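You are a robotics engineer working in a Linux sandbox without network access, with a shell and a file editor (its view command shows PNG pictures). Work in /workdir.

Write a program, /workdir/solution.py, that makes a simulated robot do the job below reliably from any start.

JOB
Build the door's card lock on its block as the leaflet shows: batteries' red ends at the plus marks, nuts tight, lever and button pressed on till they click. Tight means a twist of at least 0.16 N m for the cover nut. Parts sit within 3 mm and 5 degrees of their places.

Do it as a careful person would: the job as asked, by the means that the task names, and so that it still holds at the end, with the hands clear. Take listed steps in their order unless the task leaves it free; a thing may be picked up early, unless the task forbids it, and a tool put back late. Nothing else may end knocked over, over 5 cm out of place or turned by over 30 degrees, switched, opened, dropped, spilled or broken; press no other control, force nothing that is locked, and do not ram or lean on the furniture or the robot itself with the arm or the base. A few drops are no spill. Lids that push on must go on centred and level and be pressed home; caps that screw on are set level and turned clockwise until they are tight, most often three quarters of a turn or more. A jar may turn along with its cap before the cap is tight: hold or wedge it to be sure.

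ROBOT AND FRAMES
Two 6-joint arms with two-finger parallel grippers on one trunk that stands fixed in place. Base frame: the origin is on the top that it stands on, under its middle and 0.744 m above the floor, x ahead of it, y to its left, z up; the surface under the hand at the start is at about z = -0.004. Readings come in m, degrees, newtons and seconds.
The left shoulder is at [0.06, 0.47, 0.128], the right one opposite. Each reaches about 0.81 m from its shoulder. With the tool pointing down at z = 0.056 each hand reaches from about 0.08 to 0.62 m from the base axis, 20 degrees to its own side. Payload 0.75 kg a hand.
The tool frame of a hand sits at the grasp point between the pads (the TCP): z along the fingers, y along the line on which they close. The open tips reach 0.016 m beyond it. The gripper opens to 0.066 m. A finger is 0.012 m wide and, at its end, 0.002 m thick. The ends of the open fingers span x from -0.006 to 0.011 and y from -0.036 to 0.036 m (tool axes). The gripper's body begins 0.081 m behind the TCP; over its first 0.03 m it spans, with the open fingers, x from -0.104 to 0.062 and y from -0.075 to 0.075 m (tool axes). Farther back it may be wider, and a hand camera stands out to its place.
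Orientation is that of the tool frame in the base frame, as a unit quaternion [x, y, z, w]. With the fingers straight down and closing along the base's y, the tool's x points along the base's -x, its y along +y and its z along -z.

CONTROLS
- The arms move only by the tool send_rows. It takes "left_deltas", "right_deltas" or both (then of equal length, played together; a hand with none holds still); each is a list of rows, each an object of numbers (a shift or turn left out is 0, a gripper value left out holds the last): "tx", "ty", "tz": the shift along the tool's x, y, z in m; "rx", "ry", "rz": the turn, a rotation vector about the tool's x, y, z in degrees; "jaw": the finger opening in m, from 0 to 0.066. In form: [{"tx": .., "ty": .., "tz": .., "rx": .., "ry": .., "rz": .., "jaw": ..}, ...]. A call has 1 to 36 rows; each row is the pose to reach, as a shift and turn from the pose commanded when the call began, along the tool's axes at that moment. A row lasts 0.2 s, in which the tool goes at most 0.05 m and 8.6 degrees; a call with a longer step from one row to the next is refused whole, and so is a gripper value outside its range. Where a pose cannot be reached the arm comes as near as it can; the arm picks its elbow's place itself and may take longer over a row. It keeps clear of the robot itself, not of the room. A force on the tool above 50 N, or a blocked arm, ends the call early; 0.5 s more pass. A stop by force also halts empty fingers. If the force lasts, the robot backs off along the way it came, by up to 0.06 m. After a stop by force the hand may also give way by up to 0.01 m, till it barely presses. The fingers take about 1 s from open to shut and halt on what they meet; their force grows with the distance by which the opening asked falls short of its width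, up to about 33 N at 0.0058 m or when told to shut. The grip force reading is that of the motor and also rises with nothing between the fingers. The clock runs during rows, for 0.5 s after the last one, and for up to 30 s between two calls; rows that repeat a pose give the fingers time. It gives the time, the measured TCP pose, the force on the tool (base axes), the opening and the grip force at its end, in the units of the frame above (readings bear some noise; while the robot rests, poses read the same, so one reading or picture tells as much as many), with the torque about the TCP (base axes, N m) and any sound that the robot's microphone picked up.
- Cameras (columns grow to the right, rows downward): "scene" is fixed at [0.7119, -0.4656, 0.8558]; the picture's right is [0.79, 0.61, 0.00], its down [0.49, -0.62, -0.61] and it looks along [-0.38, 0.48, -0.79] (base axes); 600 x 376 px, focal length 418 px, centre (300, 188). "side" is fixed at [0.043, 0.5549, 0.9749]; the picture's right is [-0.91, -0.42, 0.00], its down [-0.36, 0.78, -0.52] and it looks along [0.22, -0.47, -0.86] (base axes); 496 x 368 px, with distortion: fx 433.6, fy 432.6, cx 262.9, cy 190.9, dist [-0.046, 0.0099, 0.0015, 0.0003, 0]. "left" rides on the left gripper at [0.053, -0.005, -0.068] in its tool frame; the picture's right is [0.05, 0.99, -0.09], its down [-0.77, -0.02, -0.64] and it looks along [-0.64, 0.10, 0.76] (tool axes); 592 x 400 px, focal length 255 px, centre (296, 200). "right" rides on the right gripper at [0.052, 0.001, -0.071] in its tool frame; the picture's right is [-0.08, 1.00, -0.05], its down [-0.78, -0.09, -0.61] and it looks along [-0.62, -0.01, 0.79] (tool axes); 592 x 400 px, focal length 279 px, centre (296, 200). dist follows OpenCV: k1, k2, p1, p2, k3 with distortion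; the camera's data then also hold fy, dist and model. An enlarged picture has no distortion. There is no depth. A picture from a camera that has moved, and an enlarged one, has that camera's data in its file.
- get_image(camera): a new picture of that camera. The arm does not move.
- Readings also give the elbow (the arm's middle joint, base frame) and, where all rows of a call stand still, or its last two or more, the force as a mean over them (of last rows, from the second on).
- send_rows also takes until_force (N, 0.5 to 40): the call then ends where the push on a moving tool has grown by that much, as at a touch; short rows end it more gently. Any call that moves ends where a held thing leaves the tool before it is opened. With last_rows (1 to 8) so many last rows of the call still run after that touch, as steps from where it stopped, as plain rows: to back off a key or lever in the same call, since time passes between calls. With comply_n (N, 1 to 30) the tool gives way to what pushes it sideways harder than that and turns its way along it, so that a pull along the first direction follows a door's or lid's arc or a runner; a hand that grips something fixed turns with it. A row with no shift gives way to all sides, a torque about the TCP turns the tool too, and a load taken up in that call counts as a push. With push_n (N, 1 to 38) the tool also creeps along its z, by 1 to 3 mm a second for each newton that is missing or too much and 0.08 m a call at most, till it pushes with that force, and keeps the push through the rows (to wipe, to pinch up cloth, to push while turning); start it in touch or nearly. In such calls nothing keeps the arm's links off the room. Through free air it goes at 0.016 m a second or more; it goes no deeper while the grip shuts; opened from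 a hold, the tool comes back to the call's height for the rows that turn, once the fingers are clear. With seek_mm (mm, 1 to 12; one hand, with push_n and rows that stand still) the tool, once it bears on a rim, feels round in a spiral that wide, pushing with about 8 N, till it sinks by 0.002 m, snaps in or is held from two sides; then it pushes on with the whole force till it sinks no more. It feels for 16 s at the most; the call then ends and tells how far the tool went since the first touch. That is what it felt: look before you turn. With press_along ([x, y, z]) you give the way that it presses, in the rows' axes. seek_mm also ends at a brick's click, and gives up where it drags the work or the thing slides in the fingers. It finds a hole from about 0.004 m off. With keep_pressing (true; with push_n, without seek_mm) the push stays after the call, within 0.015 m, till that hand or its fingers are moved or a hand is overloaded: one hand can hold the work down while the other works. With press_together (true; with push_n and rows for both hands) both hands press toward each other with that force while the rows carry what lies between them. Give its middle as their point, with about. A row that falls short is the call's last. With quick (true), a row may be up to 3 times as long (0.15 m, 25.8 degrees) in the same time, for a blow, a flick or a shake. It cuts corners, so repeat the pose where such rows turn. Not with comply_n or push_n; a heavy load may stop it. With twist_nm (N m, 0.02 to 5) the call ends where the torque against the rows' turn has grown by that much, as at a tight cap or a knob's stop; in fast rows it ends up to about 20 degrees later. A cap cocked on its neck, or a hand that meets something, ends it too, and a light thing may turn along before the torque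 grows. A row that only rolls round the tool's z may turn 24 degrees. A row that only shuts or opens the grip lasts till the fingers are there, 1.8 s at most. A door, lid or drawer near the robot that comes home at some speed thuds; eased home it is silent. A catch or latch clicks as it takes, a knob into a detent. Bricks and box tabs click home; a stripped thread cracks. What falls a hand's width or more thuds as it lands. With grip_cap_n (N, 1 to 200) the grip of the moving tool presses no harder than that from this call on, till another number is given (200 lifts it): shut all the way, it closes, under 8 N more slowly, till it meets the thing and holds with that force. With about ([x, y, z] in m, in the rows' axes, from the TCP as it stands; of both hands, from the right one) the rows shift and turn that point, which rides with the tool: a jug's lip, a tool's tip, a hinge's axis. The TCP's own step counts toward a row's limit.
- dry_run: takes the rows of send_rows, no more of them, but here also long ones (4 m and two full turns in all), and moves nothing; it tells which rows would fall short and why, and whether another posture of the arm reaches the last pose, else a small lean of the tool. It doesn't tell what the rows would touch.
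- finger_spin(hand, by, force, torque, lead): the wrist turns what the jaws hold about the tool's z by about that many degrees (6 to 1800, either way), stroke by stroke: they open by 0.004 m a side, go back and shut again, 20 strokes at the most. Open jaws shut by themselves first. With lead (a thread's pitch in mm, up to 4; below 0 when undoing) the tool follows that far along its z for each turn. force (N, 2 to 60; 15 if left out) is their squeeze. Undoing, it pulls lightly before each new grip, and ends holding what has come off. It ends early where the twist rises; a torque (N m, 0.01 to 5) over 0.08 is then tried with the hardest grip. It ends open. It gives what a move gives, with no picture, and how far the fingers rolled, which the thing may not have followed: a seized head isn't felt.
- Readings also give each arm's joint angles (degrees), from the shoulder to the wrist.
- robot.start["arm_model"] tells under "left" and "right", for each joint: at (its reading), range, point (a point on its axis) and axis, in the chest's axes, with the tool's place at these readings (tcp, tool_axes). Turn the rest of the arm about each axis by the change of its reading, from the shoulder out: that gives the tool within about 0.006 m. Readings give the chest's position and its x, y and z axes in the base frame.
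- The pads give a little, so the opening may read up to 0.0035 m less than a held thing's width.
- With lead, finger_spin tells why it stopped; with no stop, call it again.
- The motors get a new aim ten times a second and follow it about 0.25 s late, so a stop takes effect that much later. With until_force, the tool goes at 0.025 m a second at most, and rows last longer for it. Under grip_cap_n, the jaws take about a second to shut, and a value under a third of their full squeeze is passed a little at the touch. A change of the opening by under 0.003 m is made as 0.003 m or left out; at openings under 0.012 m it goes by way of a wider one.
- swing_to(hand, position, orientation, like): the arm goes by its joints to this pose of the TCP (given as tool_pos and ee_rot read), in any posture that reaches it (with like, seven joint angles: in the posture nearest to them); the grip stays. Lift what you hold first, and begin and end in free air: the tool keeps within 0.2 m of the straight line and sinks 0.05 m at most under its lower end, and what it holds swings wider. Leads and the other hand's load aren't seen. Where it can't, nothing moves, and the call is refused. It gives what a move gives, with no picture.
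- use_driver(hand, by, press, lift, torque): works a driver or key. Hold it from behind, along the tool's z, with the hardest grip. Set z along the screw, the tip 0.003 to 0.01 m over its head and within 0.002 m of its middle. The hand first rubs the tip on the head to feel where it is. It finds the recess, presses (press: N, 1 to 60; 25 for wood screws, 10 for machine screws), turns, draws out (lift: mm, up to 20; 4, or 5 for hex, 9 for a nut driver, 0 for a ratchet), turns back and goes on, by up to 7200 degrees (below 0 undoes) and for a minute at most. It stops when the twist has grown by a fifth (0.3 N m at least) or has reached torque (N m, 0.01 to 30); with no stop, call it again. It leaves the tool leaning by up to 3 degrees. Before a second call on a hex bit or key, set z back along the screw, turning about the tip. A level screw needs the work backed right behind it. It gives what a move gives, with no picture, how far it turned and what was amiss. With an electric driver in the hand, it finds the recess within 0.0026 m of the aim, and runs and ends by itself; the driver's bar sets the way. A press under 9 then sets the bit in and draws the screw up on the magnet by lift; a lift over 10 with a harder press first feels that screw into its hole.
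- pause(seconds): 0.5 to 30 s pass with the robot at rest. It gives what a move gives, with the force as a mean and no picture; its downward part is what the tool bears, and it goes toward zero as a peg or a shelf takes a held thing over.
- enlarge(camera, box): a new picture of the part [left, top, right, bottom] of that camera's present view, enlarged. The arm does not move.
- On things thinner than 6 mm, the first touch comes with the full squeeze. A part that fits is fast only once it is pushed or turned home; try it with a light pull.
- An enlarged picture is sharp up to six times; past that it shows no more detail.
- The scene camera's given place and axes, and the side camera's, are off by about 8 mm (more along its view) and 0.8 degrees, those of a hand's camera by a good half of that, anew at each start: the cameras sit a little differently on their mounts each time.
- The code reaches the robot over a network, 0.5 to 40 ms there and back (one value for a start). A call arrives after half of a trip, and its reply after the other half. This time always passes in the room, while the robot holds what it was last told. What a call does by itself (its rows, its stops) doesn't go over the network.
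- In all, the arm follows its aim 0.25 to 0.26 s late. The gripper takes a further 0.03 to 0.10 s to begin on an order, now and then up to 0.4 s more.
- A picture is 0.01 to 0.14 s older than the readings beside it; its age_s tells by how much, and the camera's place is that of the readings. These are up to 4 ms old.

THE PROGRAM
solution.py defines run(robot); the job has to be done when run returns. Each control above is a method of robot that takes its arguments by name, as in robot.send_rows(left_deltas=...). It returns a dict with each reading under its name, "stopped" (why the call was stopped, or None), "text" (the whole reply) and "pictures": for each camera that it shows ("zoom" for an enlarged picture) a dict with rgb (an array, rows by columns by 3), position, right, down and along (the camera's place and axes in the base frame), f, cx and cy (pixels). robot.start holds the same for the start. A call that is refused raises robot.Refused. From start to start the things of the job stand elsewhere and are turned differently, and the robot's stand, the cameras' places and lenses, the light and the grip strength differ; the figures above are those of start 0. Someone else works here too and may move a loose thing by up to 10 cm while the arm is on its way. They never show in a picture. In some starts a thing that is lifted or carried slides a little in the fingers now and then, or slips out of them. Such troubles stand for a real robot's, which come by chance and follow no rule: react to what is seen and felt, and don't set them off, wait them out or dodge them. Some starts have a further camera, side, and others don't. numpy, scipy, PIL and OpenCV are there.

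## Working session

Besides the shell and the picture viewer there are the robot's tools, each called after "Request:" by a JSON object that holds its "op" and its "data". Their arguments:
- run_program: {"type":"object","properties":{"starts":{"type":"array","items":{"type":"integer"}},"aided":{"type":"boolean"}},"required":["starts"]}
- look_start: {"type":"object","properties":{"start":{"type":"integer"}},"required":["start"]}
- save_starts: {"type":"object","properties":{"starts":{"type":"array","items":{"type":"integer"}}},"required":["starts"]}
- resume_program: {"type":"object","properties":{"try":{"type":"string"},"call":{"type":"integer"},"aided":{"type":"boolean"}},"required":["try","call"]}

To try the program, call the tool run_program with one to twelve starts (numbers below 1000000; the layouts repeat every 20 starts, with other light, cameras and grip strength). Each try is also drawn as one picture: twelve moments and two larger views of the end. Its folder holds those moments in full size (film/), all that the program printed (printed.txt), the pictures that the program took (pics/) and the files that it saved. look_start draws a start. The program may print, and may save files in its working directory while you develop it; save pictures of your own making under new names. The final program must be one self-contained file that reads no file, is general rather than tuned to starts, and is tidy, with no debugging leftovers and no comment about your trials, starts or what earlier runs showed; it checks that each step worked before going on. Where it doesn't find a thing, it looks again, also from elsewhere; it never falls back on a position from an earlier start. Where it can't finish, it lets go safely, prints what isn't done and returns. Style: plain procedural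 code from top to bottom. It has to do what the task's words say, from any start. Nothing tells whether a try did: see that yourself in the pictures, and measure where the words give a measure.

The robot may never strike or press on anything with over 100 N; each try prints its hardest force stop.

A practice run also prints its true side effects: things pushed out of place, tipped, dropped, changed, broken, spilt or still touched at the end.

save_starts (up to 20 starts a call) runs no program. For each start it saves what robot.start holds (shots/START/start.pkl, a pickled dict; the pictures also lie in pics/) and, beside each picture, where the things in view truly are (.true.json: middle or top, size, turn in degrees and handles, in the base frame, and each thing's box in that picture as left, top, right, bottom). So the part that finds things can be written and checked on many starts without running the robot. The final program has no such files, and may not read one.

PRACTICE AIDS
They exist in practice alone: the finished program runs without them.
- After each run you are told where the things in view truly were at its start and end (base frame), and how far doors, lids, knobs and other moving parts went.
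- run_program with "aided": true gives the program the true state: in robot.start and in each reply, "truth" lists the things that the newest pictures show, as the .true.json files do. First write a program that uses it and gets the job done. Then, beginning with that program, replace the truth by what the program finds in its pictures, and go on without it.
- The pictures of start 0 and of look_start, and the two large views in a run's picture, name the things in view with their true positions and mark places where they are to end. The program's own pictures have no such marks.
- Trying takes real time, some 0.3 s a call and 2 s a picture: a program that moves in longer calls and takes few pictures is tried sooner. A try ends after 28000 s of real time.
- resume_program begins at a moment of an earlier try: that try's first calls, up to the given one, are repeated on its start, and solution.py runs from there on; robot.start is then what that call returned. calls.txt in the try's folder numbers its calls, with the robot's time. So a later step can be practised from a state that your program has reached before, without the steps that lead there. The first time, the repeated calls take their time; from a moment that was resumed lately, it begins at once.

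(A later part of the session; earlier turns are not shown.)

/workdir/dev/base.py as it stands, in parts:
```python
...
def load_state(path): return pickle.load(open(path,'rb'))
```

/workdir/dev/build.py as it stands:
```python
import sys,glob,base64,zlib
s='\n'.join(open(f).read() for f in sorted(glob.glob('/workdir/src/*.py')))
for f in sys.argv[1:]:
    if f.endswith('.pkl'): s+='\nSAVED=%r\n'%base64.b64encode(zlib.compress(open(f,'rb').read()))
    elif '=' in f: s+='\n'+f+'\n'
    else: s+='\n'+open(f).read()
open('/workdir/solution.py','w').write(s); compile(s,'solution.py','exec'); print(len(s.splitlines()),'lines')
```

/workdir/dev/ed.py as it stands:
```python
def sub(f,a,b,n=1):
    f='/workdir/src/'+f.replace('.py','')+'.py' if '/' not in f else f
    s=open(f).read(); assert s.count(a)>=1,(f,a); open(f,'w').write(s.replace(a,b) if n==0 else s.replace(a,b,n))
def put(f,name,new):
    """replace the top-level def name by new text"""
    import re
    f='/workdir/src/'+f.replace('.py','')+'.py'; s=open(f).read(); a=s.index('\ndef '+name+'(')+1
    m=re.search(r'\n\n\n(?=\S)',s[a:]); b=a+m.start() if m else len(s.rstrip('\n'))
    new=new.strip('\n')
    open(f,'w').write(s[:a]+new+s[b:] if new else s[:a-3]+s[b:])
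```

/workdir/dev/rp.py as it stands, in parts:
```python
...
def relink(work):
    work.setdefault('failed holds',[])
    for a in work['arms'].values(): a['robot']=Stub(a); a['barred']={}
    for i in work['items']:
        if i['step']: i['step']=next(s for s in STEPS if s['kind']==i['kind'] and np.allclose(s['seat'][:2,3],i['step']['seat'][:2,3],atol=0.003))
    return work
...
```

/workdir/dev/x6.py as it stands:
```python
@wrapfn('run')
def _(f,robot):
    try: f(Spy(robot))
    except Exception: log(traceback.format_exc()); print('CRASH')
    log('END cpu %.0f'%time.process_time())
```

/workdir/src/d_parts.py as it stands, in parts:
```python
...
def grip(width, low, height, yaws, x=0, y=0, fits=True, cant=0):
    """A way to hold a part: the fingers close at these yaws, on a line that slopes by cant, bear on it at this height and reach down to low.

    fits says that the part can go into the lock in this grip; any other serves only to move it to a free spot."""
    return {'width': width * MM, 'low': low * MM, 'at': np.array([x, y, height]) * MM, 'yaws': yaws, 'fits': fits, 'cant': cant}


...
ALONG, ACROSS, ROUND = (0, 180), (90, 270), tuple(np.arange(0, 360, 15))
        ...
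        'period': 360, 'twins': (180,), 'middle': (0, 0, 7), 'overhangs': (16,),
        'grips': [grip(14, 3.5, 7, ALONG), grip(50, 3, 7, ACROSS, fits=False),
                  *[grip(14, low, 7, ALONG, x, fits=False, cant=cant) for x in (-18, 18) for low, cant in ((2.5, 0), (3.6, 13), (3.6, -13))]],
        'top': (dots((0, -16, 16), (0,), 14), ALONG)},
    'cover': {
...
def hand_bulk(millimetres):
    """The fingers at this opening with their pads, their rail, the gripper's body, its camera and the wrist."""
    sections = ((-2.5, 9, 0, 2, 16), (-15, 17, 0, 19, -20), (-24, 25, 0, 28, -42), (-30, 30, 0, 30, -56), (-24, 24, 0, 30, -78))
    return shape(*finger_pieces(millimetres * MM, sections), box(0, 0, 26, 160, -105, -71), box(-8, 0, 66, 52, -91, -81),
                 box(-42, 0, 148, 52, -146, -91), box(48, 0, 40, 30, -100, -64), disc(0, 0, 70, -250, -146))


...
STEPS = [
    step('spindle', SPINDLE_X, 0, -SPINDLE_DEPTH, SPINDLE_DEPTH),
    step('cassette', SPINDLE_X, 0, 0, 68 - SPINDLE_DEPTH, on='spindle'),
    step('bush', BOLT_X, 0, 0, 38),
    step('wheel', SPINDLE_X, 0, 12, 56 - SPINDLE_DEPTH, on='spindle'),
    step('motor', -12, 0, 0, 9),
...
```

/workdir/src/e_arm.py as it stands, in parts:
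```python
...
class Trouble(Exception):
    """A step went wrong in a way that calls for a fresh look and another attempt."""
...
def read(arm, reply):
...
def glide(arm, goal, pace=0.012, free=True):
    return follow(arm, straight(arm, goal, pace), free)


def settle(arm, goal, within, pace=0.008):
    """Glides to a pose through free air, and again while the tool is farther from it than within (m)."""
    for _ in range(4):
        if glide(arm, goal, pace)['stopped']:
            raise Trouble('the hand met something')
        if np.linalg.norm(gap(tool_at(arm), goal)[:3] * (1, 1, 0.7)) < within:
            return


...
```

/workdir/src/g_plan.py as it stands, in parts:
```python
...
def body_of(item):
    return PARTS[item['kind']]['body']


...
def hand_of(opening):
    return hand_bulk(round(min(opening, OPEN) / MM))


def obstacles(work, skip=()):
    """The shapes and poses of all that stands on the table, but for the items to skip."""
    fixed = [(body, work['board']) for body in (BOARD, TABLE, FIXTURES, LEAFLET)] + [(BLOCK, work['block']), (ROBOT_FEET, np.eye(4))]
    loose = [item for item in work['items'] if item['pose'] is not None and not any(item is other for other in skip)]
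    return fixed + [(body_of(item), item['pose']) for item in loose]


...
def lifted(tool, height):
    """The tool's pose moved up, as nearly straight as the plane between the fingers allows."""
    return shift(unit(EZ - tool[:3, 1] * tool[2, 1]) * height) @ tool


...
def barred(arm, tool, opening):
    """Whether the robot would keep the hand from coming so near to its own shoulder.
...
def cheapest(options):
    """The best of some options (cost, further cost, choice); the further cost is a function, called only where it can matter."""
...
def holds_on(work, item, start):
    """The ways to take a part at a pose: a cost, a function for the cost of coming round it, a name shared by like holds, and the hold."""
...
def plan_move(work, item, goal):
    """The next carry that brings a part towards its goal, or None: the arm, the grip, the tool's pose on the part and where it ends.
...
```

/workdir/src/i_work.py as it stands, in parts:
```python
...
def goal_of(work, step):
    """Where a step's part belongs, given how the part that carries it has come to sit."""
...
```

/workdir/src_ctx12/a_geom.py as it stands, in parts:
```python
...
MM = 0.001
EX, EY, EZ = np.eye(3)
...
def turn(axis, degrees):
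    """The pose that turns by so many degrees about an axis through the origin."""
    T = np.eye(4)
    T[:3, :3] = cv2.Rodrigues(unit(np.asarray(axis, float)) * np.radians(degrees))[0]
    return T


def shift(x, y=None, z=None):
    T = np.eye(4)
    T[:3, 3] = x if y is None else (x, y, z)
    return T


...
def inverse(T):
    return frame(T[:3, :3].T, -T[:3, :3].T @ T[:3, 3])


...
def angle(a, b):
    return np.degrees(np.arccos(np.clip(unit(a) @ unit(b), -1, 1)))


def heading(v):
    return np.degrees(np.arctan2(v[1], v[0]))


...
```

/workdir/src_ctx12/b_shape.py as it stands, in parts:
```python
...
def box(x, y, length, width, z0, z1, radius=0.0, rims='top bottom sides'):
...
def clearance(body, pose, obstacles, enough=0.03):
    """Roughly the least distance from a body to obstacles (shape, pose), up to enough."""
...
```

View /workdir/v/a.png

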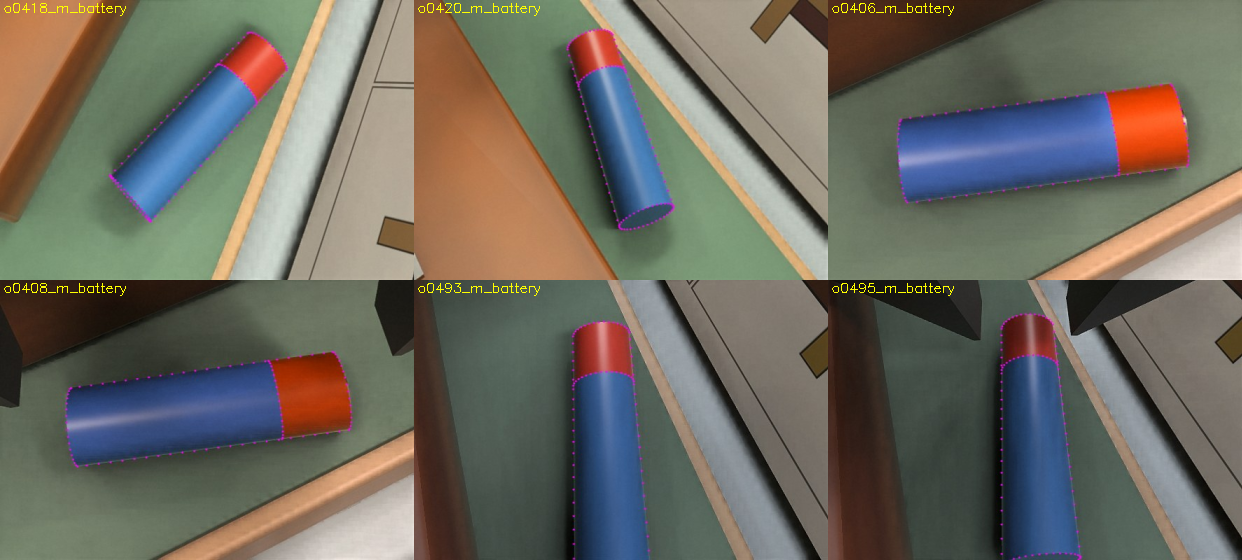

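```bash
cd /workdir && grep -h -A1 "return shape(\*finger_pieces(milli" src_*/d_parts.py | sort | uniq -c; cat > /tmp/e.py <<'E'
exec(open('/workdir/dev/ed.py').read())
sub('d_parts',"box(0, 0, 26, 160, -105, -71)","box(0, 0, 26, 155, -105, -77)")
sub('d_parts',"""        'grips': [grip(14, 3.5, 7, ALONG), grip(50, 3, 7, ACROSS, fits=False),
                  *[grip(14, low, 7, ALONG, x, fits=False, cant=cant) for x in (-18, 18) for low, cant in ((2.5, 0), (3.6, 13), (3.6, -13))]],
""","""        'grips': [grip(14, 3.5, 7, ALONG), *[grip(50, 3, 7, ACROSS, fits=False, cant=cant) for cant in (0, 4, -4)],
                  *[grip(14, 2.5 + abs(cant) / 12, 7, ALONG, x, fits=False, cant=cant) for x in (-18, 18) for cant in (0, 7, -7, 14, -14)]],
""")
E
python3 /tmp/e.py; cat > dev/t8.py <<'E'
exec(open('/workdir/dev/rp.py').read())
f=sorted(glob.glob('runs/052_start138/state_*_9.pkl'))[1]
work=relink(load_state(f)); item=next(i for i in work['items'] if i['kind']=='battery' and not i['step'])
t=time.time(); p=plan_move(work,item,goal_of(work,STEPS[9])); print(p and (p[1],time.time()-t))
for y in (68,74,80,85,90,96):
    out=[]
    for yaw in (0,20,40,65,90,135,161):
        item['pose']=work['block']@shift(np.array([129,y,-46])*MM)@turn(EZ,yaw)
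        if clearance(body_of(item),item['pose'],obstacles(work,[item])[2:])<0: out.append('  --  '); continue
        c,n=cheapest([(c,lambda k=k:k()[0],n) for c,k,n,m in holds_on(work,item,item['pose'])]); out.append('%4.1f:%s'%(c,n and n[2]))
    print(y,*out,flush=True)
E
python3 dev/t8.py
```

```text
      4                  box(-42, 0, 148, 52, -146, -91), box(48, 0, 40, 30, -100, -64), disc(0, 0, 70, -250, -146))
      4     return shape(*finger_pieces(millimetres * MM, sections), box(0, 0, 26, 160, -105, -71), box(-8, 0, 66, 52, -91, -81),
      3 --
({'width': 0.05, 'low': 0.003, 'at': array([0.  , 0.  , 0.01]), 'yaws': (90, 270), 'fits': False, 'cant': -4}, 8.14204216003418)
68  2.6:3   --     --     --     --     --     --  
74  0.5:1  inf:None   --     --     --     --    inf:None
80  0.3:1  inf:None  1.5:9   --    0.1:9  1.0:11  inf:None
85  0.0:1  5.0:9  1.3:9  0.1:9  0.0:0  0.6:11  4.0:3
90  0.0:1  2.1:10  0.6:11  0.9:11  0.0:0  1.9:10  2.0:2
96  0.1:1  1.2:10  0.9:0   --     --    2.0:0  0.5:1
```

```bash
cd /workdir && export OMP_NUM_THREADS=1 OPENBLAS_NUM_THREADS=1; (timeout 570 python3 dev/pl.py runs/052_start1?? runs/049_start12[68] runs/049_start13[035] > /tmp/a.txt 2>&1 & timeout 570 python3 dev/pl.py runs/043_start1?? runs/041_start10[579] > /tmp/b.txt 2>&1; wait); cat /tmp/a.txt /tmp/b.txt | cut -c1-220
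```

```text
22 spin:L1 cass:L1 bush:L0 whee:L1 moto:L2 circ:L4 hold:R0 batt:R0 batt:R0 batt:R6 cove:R0 nut:R0 nut:R0L0 leve:L3 butt:R2 [(69, 1), (58, 1)] 9s
31 spin:L0 cass:L0 bush:L0 whee:L0 moto:L0 circ:L1 hold:R0 batt:R4 batt:R0 batt:R0 cove:L1 nut:R0 nut:R0L0 leve:L0 butt:R0L0 [(6, 1), (6, 1)] 6s
32 spin:L0 cass:L0 bush:R1 whee:L0 moto:L1 circ:L1 hold:R0 batt:R0 batt:R3 batt:R2 cove:R0 nut:L0R0 nut:R0L0 leve:L2 butt:R1 [(18, 1), (180, 1)] 9s
34 spin:L1 cass:L1 bush:L0 whee:L1 moto:L2 circ:L4 hold:R2 batt:R0 batt:R0 batt:R1 cove:R0 nut:R0 nut:R0L0 leve:L3 butt:R2 [(84, 1), (32, 1)] 9s
36 spin:L0 cass:L0 bush:R4 whee:L0 moto:L1 circ:R3 hold:R0 batt:R0 batt:R2eR0 batt:R0 cove:R2 nut:L0R0 nut:R0L0 leve:L0 butt:R4 [(39, 1), (204, 1)] 21s
37 spin:L0 cass:L0 bush:L1 whee:L0 moto:R0 circ:L2 hold:R0 batt:R0 batt:R2 batt:R2eR0 cove:R1 nut:R0 nut:R0L0 leve:L1 butt:R4 [(63, 1), (60, 1)] 19s
38 spin:L1 cass:L1 bush:R3 whee:L1 moto:L1 circ:L4 hold:R0 batt:R1 batt:R0 batt:R6 cove:R0 nut:R0 nut:L0 leve:L3 butt:R2 [(22, 1), (63, 1)] 9s
39 spin:L0 cass:L0 bush:L1 whee:L0 moto:L0 circ:L1 hold:R0 batt:R0 batt:R0 batt:R0 cove:L0 nut:R0 nut:R0L0 leve:L0 butt:R0L0 [(49, 1), (12, 1)] 6s
40 spin:L0 cass:L0 bush:L0 whee:L0 moto:L0 circ:L0L1 hold:R0 batt:R1 batt:R0 batt:R0 cove:L0 nut:R0 nut:R1R7L0 leve:L0 butt:R0L0 [(62, 1), (135, 1)] 23s
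41 spin:L0 cass:L1 bush:L1 whee:L0 moto:L0 circ:L1 hold:R0 batt:R1 batt:R0 batt:R0 cove:L0 nut:R0 nut:R0L0 leve:L0 butt:R0L0 [(12, 1), (25, 1)] 7s
42 spin:L1 cass:L1 bush:L0 whee:L1 moto:L2 circ:L4 hold:R0 batt:R6 batt:R0 batt:R0 cove:R0 nut:R0 nut:R0L0 leve:L3 butt:R2 [(69, 1), (62, 1)] 9s
43 spin:L0 cass:L0 bush:L0 whee:L0 moto:L0 circ:L1 hold:R0 batt:R2 batt:R0 batt:R0 cove:L1 nut:R0 nut:R0L0 leve:L1 butt:R0L0 [(16, 1), (14, 1)] 6s
26 spin:L0 cass:L0 bush:L0 whee:L0 moto:L0 circ:L1 hold:R0 batt:R0 batt:R0 batt:R0 cove:L1 nut:R0 nut:R0L0 leve:L0 butt:R8L0 [(13, 1), (34, 1)] 7s
28 spin:L0 cass:L0 bush:L0 whee:L0 moto:L0 circ:L1 hold:R0 batt:R0 batt:R0 batt:R0 cove:L0 nut:R0 nut:R0L0 leve:L0 butt:R0L0 [(3, 1), (18, 1)] 5s
30 spin:L0 cass:L0 bush:L0 whee:L0 moto:L1 circ:L3 hold:R0 batt:R1 batt:R0 batt:R1 cove:L2 nut:R0 nut:R0L0 leve:L0 butt:R0L0 [(16, 1), (28, 1)] 7s
33 spin:L0 cass:L0 bush:L0 whee:L0 moto:L0 circ:L1 hold:R0 batt:R0 batt:R0 batt:R4 cove:L1 nut:R0 nut:R0L0 leve:L0 butt:R0L0 [(67, 1), (6, 1)] 7s
35 spin:L0 cass:L0 bush:L0 whee:L1 moto:L1 circ:L2 hold:R0 batt:R0 batt:R0 batt:R0 cove:R1 nut:R0 nut:R0L0 leve:L1 butt:R2 [(15, 1), (52, 1)] 7s
08 spin:L0 cass:L0 bush:L0 whee:L0 moto:L0 circ:L1 hold:R0 batt:R0 batt:R0 batt:R0 cove:L0 nut:R0 nut:R0L0 leve:L0 butt:R0L0 [(4, 1), (15, 1)] 5s
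10 spin:L0 cass:L0 bush:L0 whee:L0 moto:L1 circ:L3 hold:R0 batt:R1 batt:R0 batt:R1 cove:L2 nut:R0 nut:R0L0 leve:L0 butt:R0L0 [(33, 1), (31, 1)] 8s
11 spin:L0 cass:L0 bush:L0 whee:L0 moto:L0 circ:L1 hold:R0 batt:R2 batt:R0 batt:R0 cove:L1 nut:R0 nut:R0L0 leve:L0 butt:R0L0 [(6, 1), (5, 1)] 5s
12 spin:L0 cass:L0 bush:R1 whee:L0 moto:L1 circ:L1 hold:R0 batt:R0 batt:R3 batt:R1 cove:R0 nut:L0R0 nut:R0L0 leve:L1 butt:R1 [(18, 1), (183, 1)] 9s
13 spin:L0 cass:L0 bush:L0 whee:L0 moto:L0 circ:L1 hold:R0 batt:R0 batt:R6 batt:R0 cove:L1 nut:R0 nut:R0L0 leve:L0 butt:R0L0 [(64, 1), (3, 1)] 7s
14 spin:L1 cass:L1 bush:L0 whee:L1 moto:L2 circ:L4 hold:R2 batt:R0 batt:R0 batt:R1 cove:R0 nut:R0 nut:R0L0 leve:L4 butt:R2 [(87, 1), (33, 1)] 8s
15 spin:L0 cass:L0 bush:L0 whee:L0 moto:L1 circ:L2 hold:R0 batt:R0 batt:R0 batt:R0 cove:R1 nut:R0 nut:R0L0 leve:L1 butt:R3 [(15, 1), (53, 1)] 7s
17 spin:L0 cass:L0 bush:L0 whee:L0 moto:R0 circ:L2 hold:R0 batt:R0 batt:R1eR0 batt:R0 cove:R1 nut:R0 nut:R0L0 leve:L1 butt:R4 [(57, 1), (52, 1)] 16s
18 spin:L1 cass:L1 bush:R3 whee:L1 moto:L1 circ:L4 hold:R0 batt:R1 batt:R0 batt:R5eR0 cove:R0 nut:R0 nut:L0 leve:L3 butt:R2 [(45, 1), (79, 1)] 19s
19 spin:L0 cass:L0 bush:L1 whee:L0 moto:L0 circ:L1 hold:R0 batt:R0 batt:R0 batt:R0 cove:L0 nut:R0 nut:R0L0 leve:L0 butt:R0L0 [(49, 1), (23, 1)] 6s
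20 spin:L0 cass:L0 bush:L0 whee:L0 moto:L0 circ:L0L1 hold:R0 batt:R1 batt:R0 batt:R0 cove:L0 nut:R0 nut:R6R7L0 leve:L0 butt:R0L0 [(48, 1), (85, 1)] 20s
24 spin:L1 cass:L0 bush:R7 whee:L0 moto:L1 circ:L2 hold:R0 batt:R0 batt:R0 batt:R0 cove:R0R2 nut:L0R0 nut:R0L0 leve:L2 butt:R7 [(22, 1), (48, 1)] 11s
05 spin:L0 cass:L0 bush:L5 whee:L0 moto:L1 circ:NONE[207. 479.] hold:R1 batt:R2 batt:R1 batt:R1 cove:L0 nut:R1 nut:L0 leve:L0 butt:R0L0 [(119, 1), (76, 1)] 12s
07 spin:L0 cass:L0 bush:L0 whee:L0 moto:L0 circ:L0L1 hold:R0 batt:R0 batt:R0 batt:R1 cove:L1 nut:R0 nut:R0L0 leve:L0 butt:R6 [(55, 1), (72, 1)] 8s
09 spin:L0 cass:L0 bush:R0L0 whee:L0 moto:L0 circ:L1 hold:R1 batt:R2eR1 batt:R1R1 batt:R2 cove:L3 nut:R1 nut:L0 leve:L0 butt:R0L0 [(36, 1), (100, 1)] 33s
```

```bash
cd /workdir && grep -H "plan circuit" runs/*_start{105,125,85}/log.txt | cut -c1-200 | head; cat dev/mc.py; cat > dev/t9.py <<'E'
exec(open('/workdir/dev/rp.py').read())
for d in glob.glob('runs/*_start1[02]5'):
    f=sorted(glob.glob(d+'/state_*_5.pkl'))[0]
    work=relink(load_state(f)); item=next(i for i in work['items'] if i['kind']=='circuit' and not i['step'])
    p=inverse(work['board'])@item['pose']; print(f,p[:3,3]*1000,heading(p[:3,0]),angle(p[:3,2],EZ),item['pose'][:3,3])
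    things=obstacles(work,[item]); names=['board','table','fix','leaflet','block','feet']+[i['kind'] for i in work['items'] if i is not item]
    R=[]
    for cost,coming,name,(arm,grip,hold) in holds_on(work,item,item['pose']):
        if cost==np.inf: continue
        T=item['pose']@hold; hand=hand_of(grip['width']+6.5*MM)
        c=[min(clearance(hand,lifted(T,h),[t],7*MM) for h in(0,.006,.02,.045,.08))*1000 for t in things]
        R.append((round(min(c),1),name,round(cost,1),barred(arm,T,grip['width']+6.5*MM),{n:round(x,1) for n,x in zip(names,c) if x<6}))
    for r in sorted(R,key=lambda r:-r[0])[:14]: print(r)
E
python3 dev/t9.py | sed 's/np.float64//g'
```

```text
runs/041_start105/log.txt:[337 430s] plan circuit left w 18.000000000000004 tilt -16 ('via', array([ 0.13,  0.  , -0.01])) q [  9. -14. 149. -12.  60. -21.] cpu 9.6
runs/041_start105/log.txt:[355 486s] plan circuit left w 22.0 tilt -8 direct q [ 83.  38.  75.  -5.  75. -10.] cpu 0.2
runs/042_start125/log.txt:[364 367s] plan circuit left w 18.000000000000004 tilt -16 ('via', array([ 0.13,  0.12, -0.01])) q [  8. -14. 149. -12.  60. -21.] cpu 6.7
runs/042_start125/log.txt:[387 422s] plan circuit left w 22.0 tilt 8 direct q [ 79.   9. 124.  -1.  40. -16.] cpu 0.1
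runs/038_start85/log.txt:[203 376s] plan circuit left w 22.0 tilt 8 direct q [  8. -30. 160. -13.  48.  70.] cpu 0.2
runs/038_start85/log.txt:[225 425s] plan circuit left w 22.0 tilt 8 direct q [  8. -30. 160. -14.  47.  70.] cpu 0.3
runs/038_start85/log.txt:[251 506s] plan circuit left w 22.0 tilt 8 direct q [  8. -30. 160. -14.  47.  71.] cpu 0.3
exec(open('/workdir/dev/pl.py').read().split("if __name__")[0])
rng=np.random.default_rng(int(sys.argv[1]))
for d in sys.argv[2:]:
    base=start_state(d)
    for n,step in enumerate(STEPS):
      for rep in range(2):
        work=start_state(d); simulate(work,99,n)
        items=[i for i in work['items'] if i['kind']==step['kind'] and i['step'] is None and i['pose'] is not None]
        if not items or step['kind']=='spindle': continue
        item=items[0]; kind=item['kind']; things=obstacles(work,[item])[2:]
        for _ in range(30):
            a=rng.uniform(0,360); r=rng.uniform(.03,.1); mid=middle_of(kind,item['pose'])+r*turn(EZ,a)[:3,0]
            pose=rested(work,kind,shift(mid)@turn(EZ,heading(item['pose'][:3,0])+rng.uniform(-25,25))@shift(-np.array(PARTS[kind]['middle'])*MM))
            if clearance(body_of(item),pose,things)>0.008: break
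        else: continue
        item['pose']=pose; t=time.time(); s=''; goal=goal_of(work,step)
        for k in range(5):
            p=plan_move(work,item,goal)
            if p is None: s+='NONE'; break
            arm,grip,hold,stop=p; s+=arm['name'][0]
            if stop is goal: break
            seat=best_seat(work,arm,item,stop,hold,grip['width'])[1]
            item['pose']=rested(work,kind,seat@lean(EZ,stop['pose'][:3,2]@seat[:3,:3]))
        print(d[-3:],n,kind,(mid[:2]*1000).round(),'blk',(carry(inverse(work['block']),mid)[:2]*1000).round(),'room %.0f'%(1000*clearance(body_of(item),pose,things,0.06)),s,'%.0fs'%(time.time()-t),flush=True)
        if 'NONE' in s or len(s)>3:
            item['pose']=pose
            for a in work['arms'].values(): a.pop('robot')
            pickle.dump((work,n),open('mc/%s_%d_%d.pkl'%(d[-3:],n,rep),'wb'))
runs/042_start125/state_192_5.pkl [-371.71 -195.09  -45.02] 148.81837711384134 0.6637773647434374 [0.21 0.48 0.  ]
((7.0), (-8, 0, 0, 'left'), (0.2), True, {})
((7.0), (0, 0, 0, 'left'), (0.0), True, {})
((7.0), (8, 0, 0, 'left'), (0.1), True, {})
((7.0), (16, 0, 0, 'left'), (0.4), True, {})
((7.0), (24, 0, 0, 'left'), (0.9), True, {})
((7.0), (32, 0, 0, 'left'), (1.6), True, {})
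((7.0), (40, 0, 0, 'left'), (2.5), True, {})
((7.0), (-32, 180, 0, 'left'), (1.9), True, {})
((7.0), (-24, 180, 0, 'left'), (1.0), True, {})
((7.0), (-16, 180, 0, 'left'), (0.4), True, {})
((7.0), (-8, 180, 0, 'left'), (0.1), True, {})
((7.0), (0, 180, 0, 'left'), (0.1), True, {})
((7.0), (8, 180, 0, 'left'), (0.2), True, {})
((7.0), (-40, 90, 1, 'left'), (4.1), False, {})
runs/041_start105/state_223_5.pkl [-370.2  -195.93  -45.26] 148.9332266554383 0.49801422726716177 [0.21 0.48 0.  ]
((7.0), (-8, 0, 0, 'left'), (0.2), True, {})
((7.0), (0, 0, 0, 'left'), (0.0), True, {})
((7.0), (8, 0, 0, 'left'), (0.1), True, {})
((7.0), (16, 0, 0, 'left'), (0.4), True, {})
((7.0), (24, 0, 0, 'left'), (0.9), True, {})
((7.0), (32, 0, 0, 'left'), (1.6), True, {})
((7.0), (-24, 180, 0, 'left'), (1.0), True, {})
((7.0), (-16, 180, 0, 'left'), (0.4), True, {})
((7.0), (-8, 180, 0, 'left'), (0.1), True, {})
((7.0), (0, 180, 0, 'left'), (0.0), True, {})
((7.0), (8, 180, 0, 'left'), (0.2), True, {})
((7.0), (-40, 90, 1, 'left'), (4.1), False, {})
((7.0), (-32, 90, 1, 'left'), (2.7), True, {})
((7.0), (-24, 90, 1, 'left'), (1.6), True, {})
```

```bash
cd /workdir && cat runs/052_*/log.txt runs/049_*/log.txt | grep " glide err" | sed 's/.*F \[//; s/\].*//' | awk '{print $3}' | sort -g | tail -8 | tr '\n' ' '; cat > /tmp/e.py <<'E'
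exec(open('/workdir/dev/ed.py').read())
sub('e_arm',"        if glide(arm, goal, pace)['stopped']:\n            raise Trouble('the hand met something')","        if glide(arm, goal, pace)['stopped'] or arm['force'][2] > 20:\n            raise Trouble('the hand met something')")
E
python3 /tmp/e.py; python3 dev/build.py dev/hooks.py dev/x6.py ATTEMPTS=6
```

```text
5.8 5.9 6.5 6.8 7. 7.7 9.1 43.7 2320 lines
```

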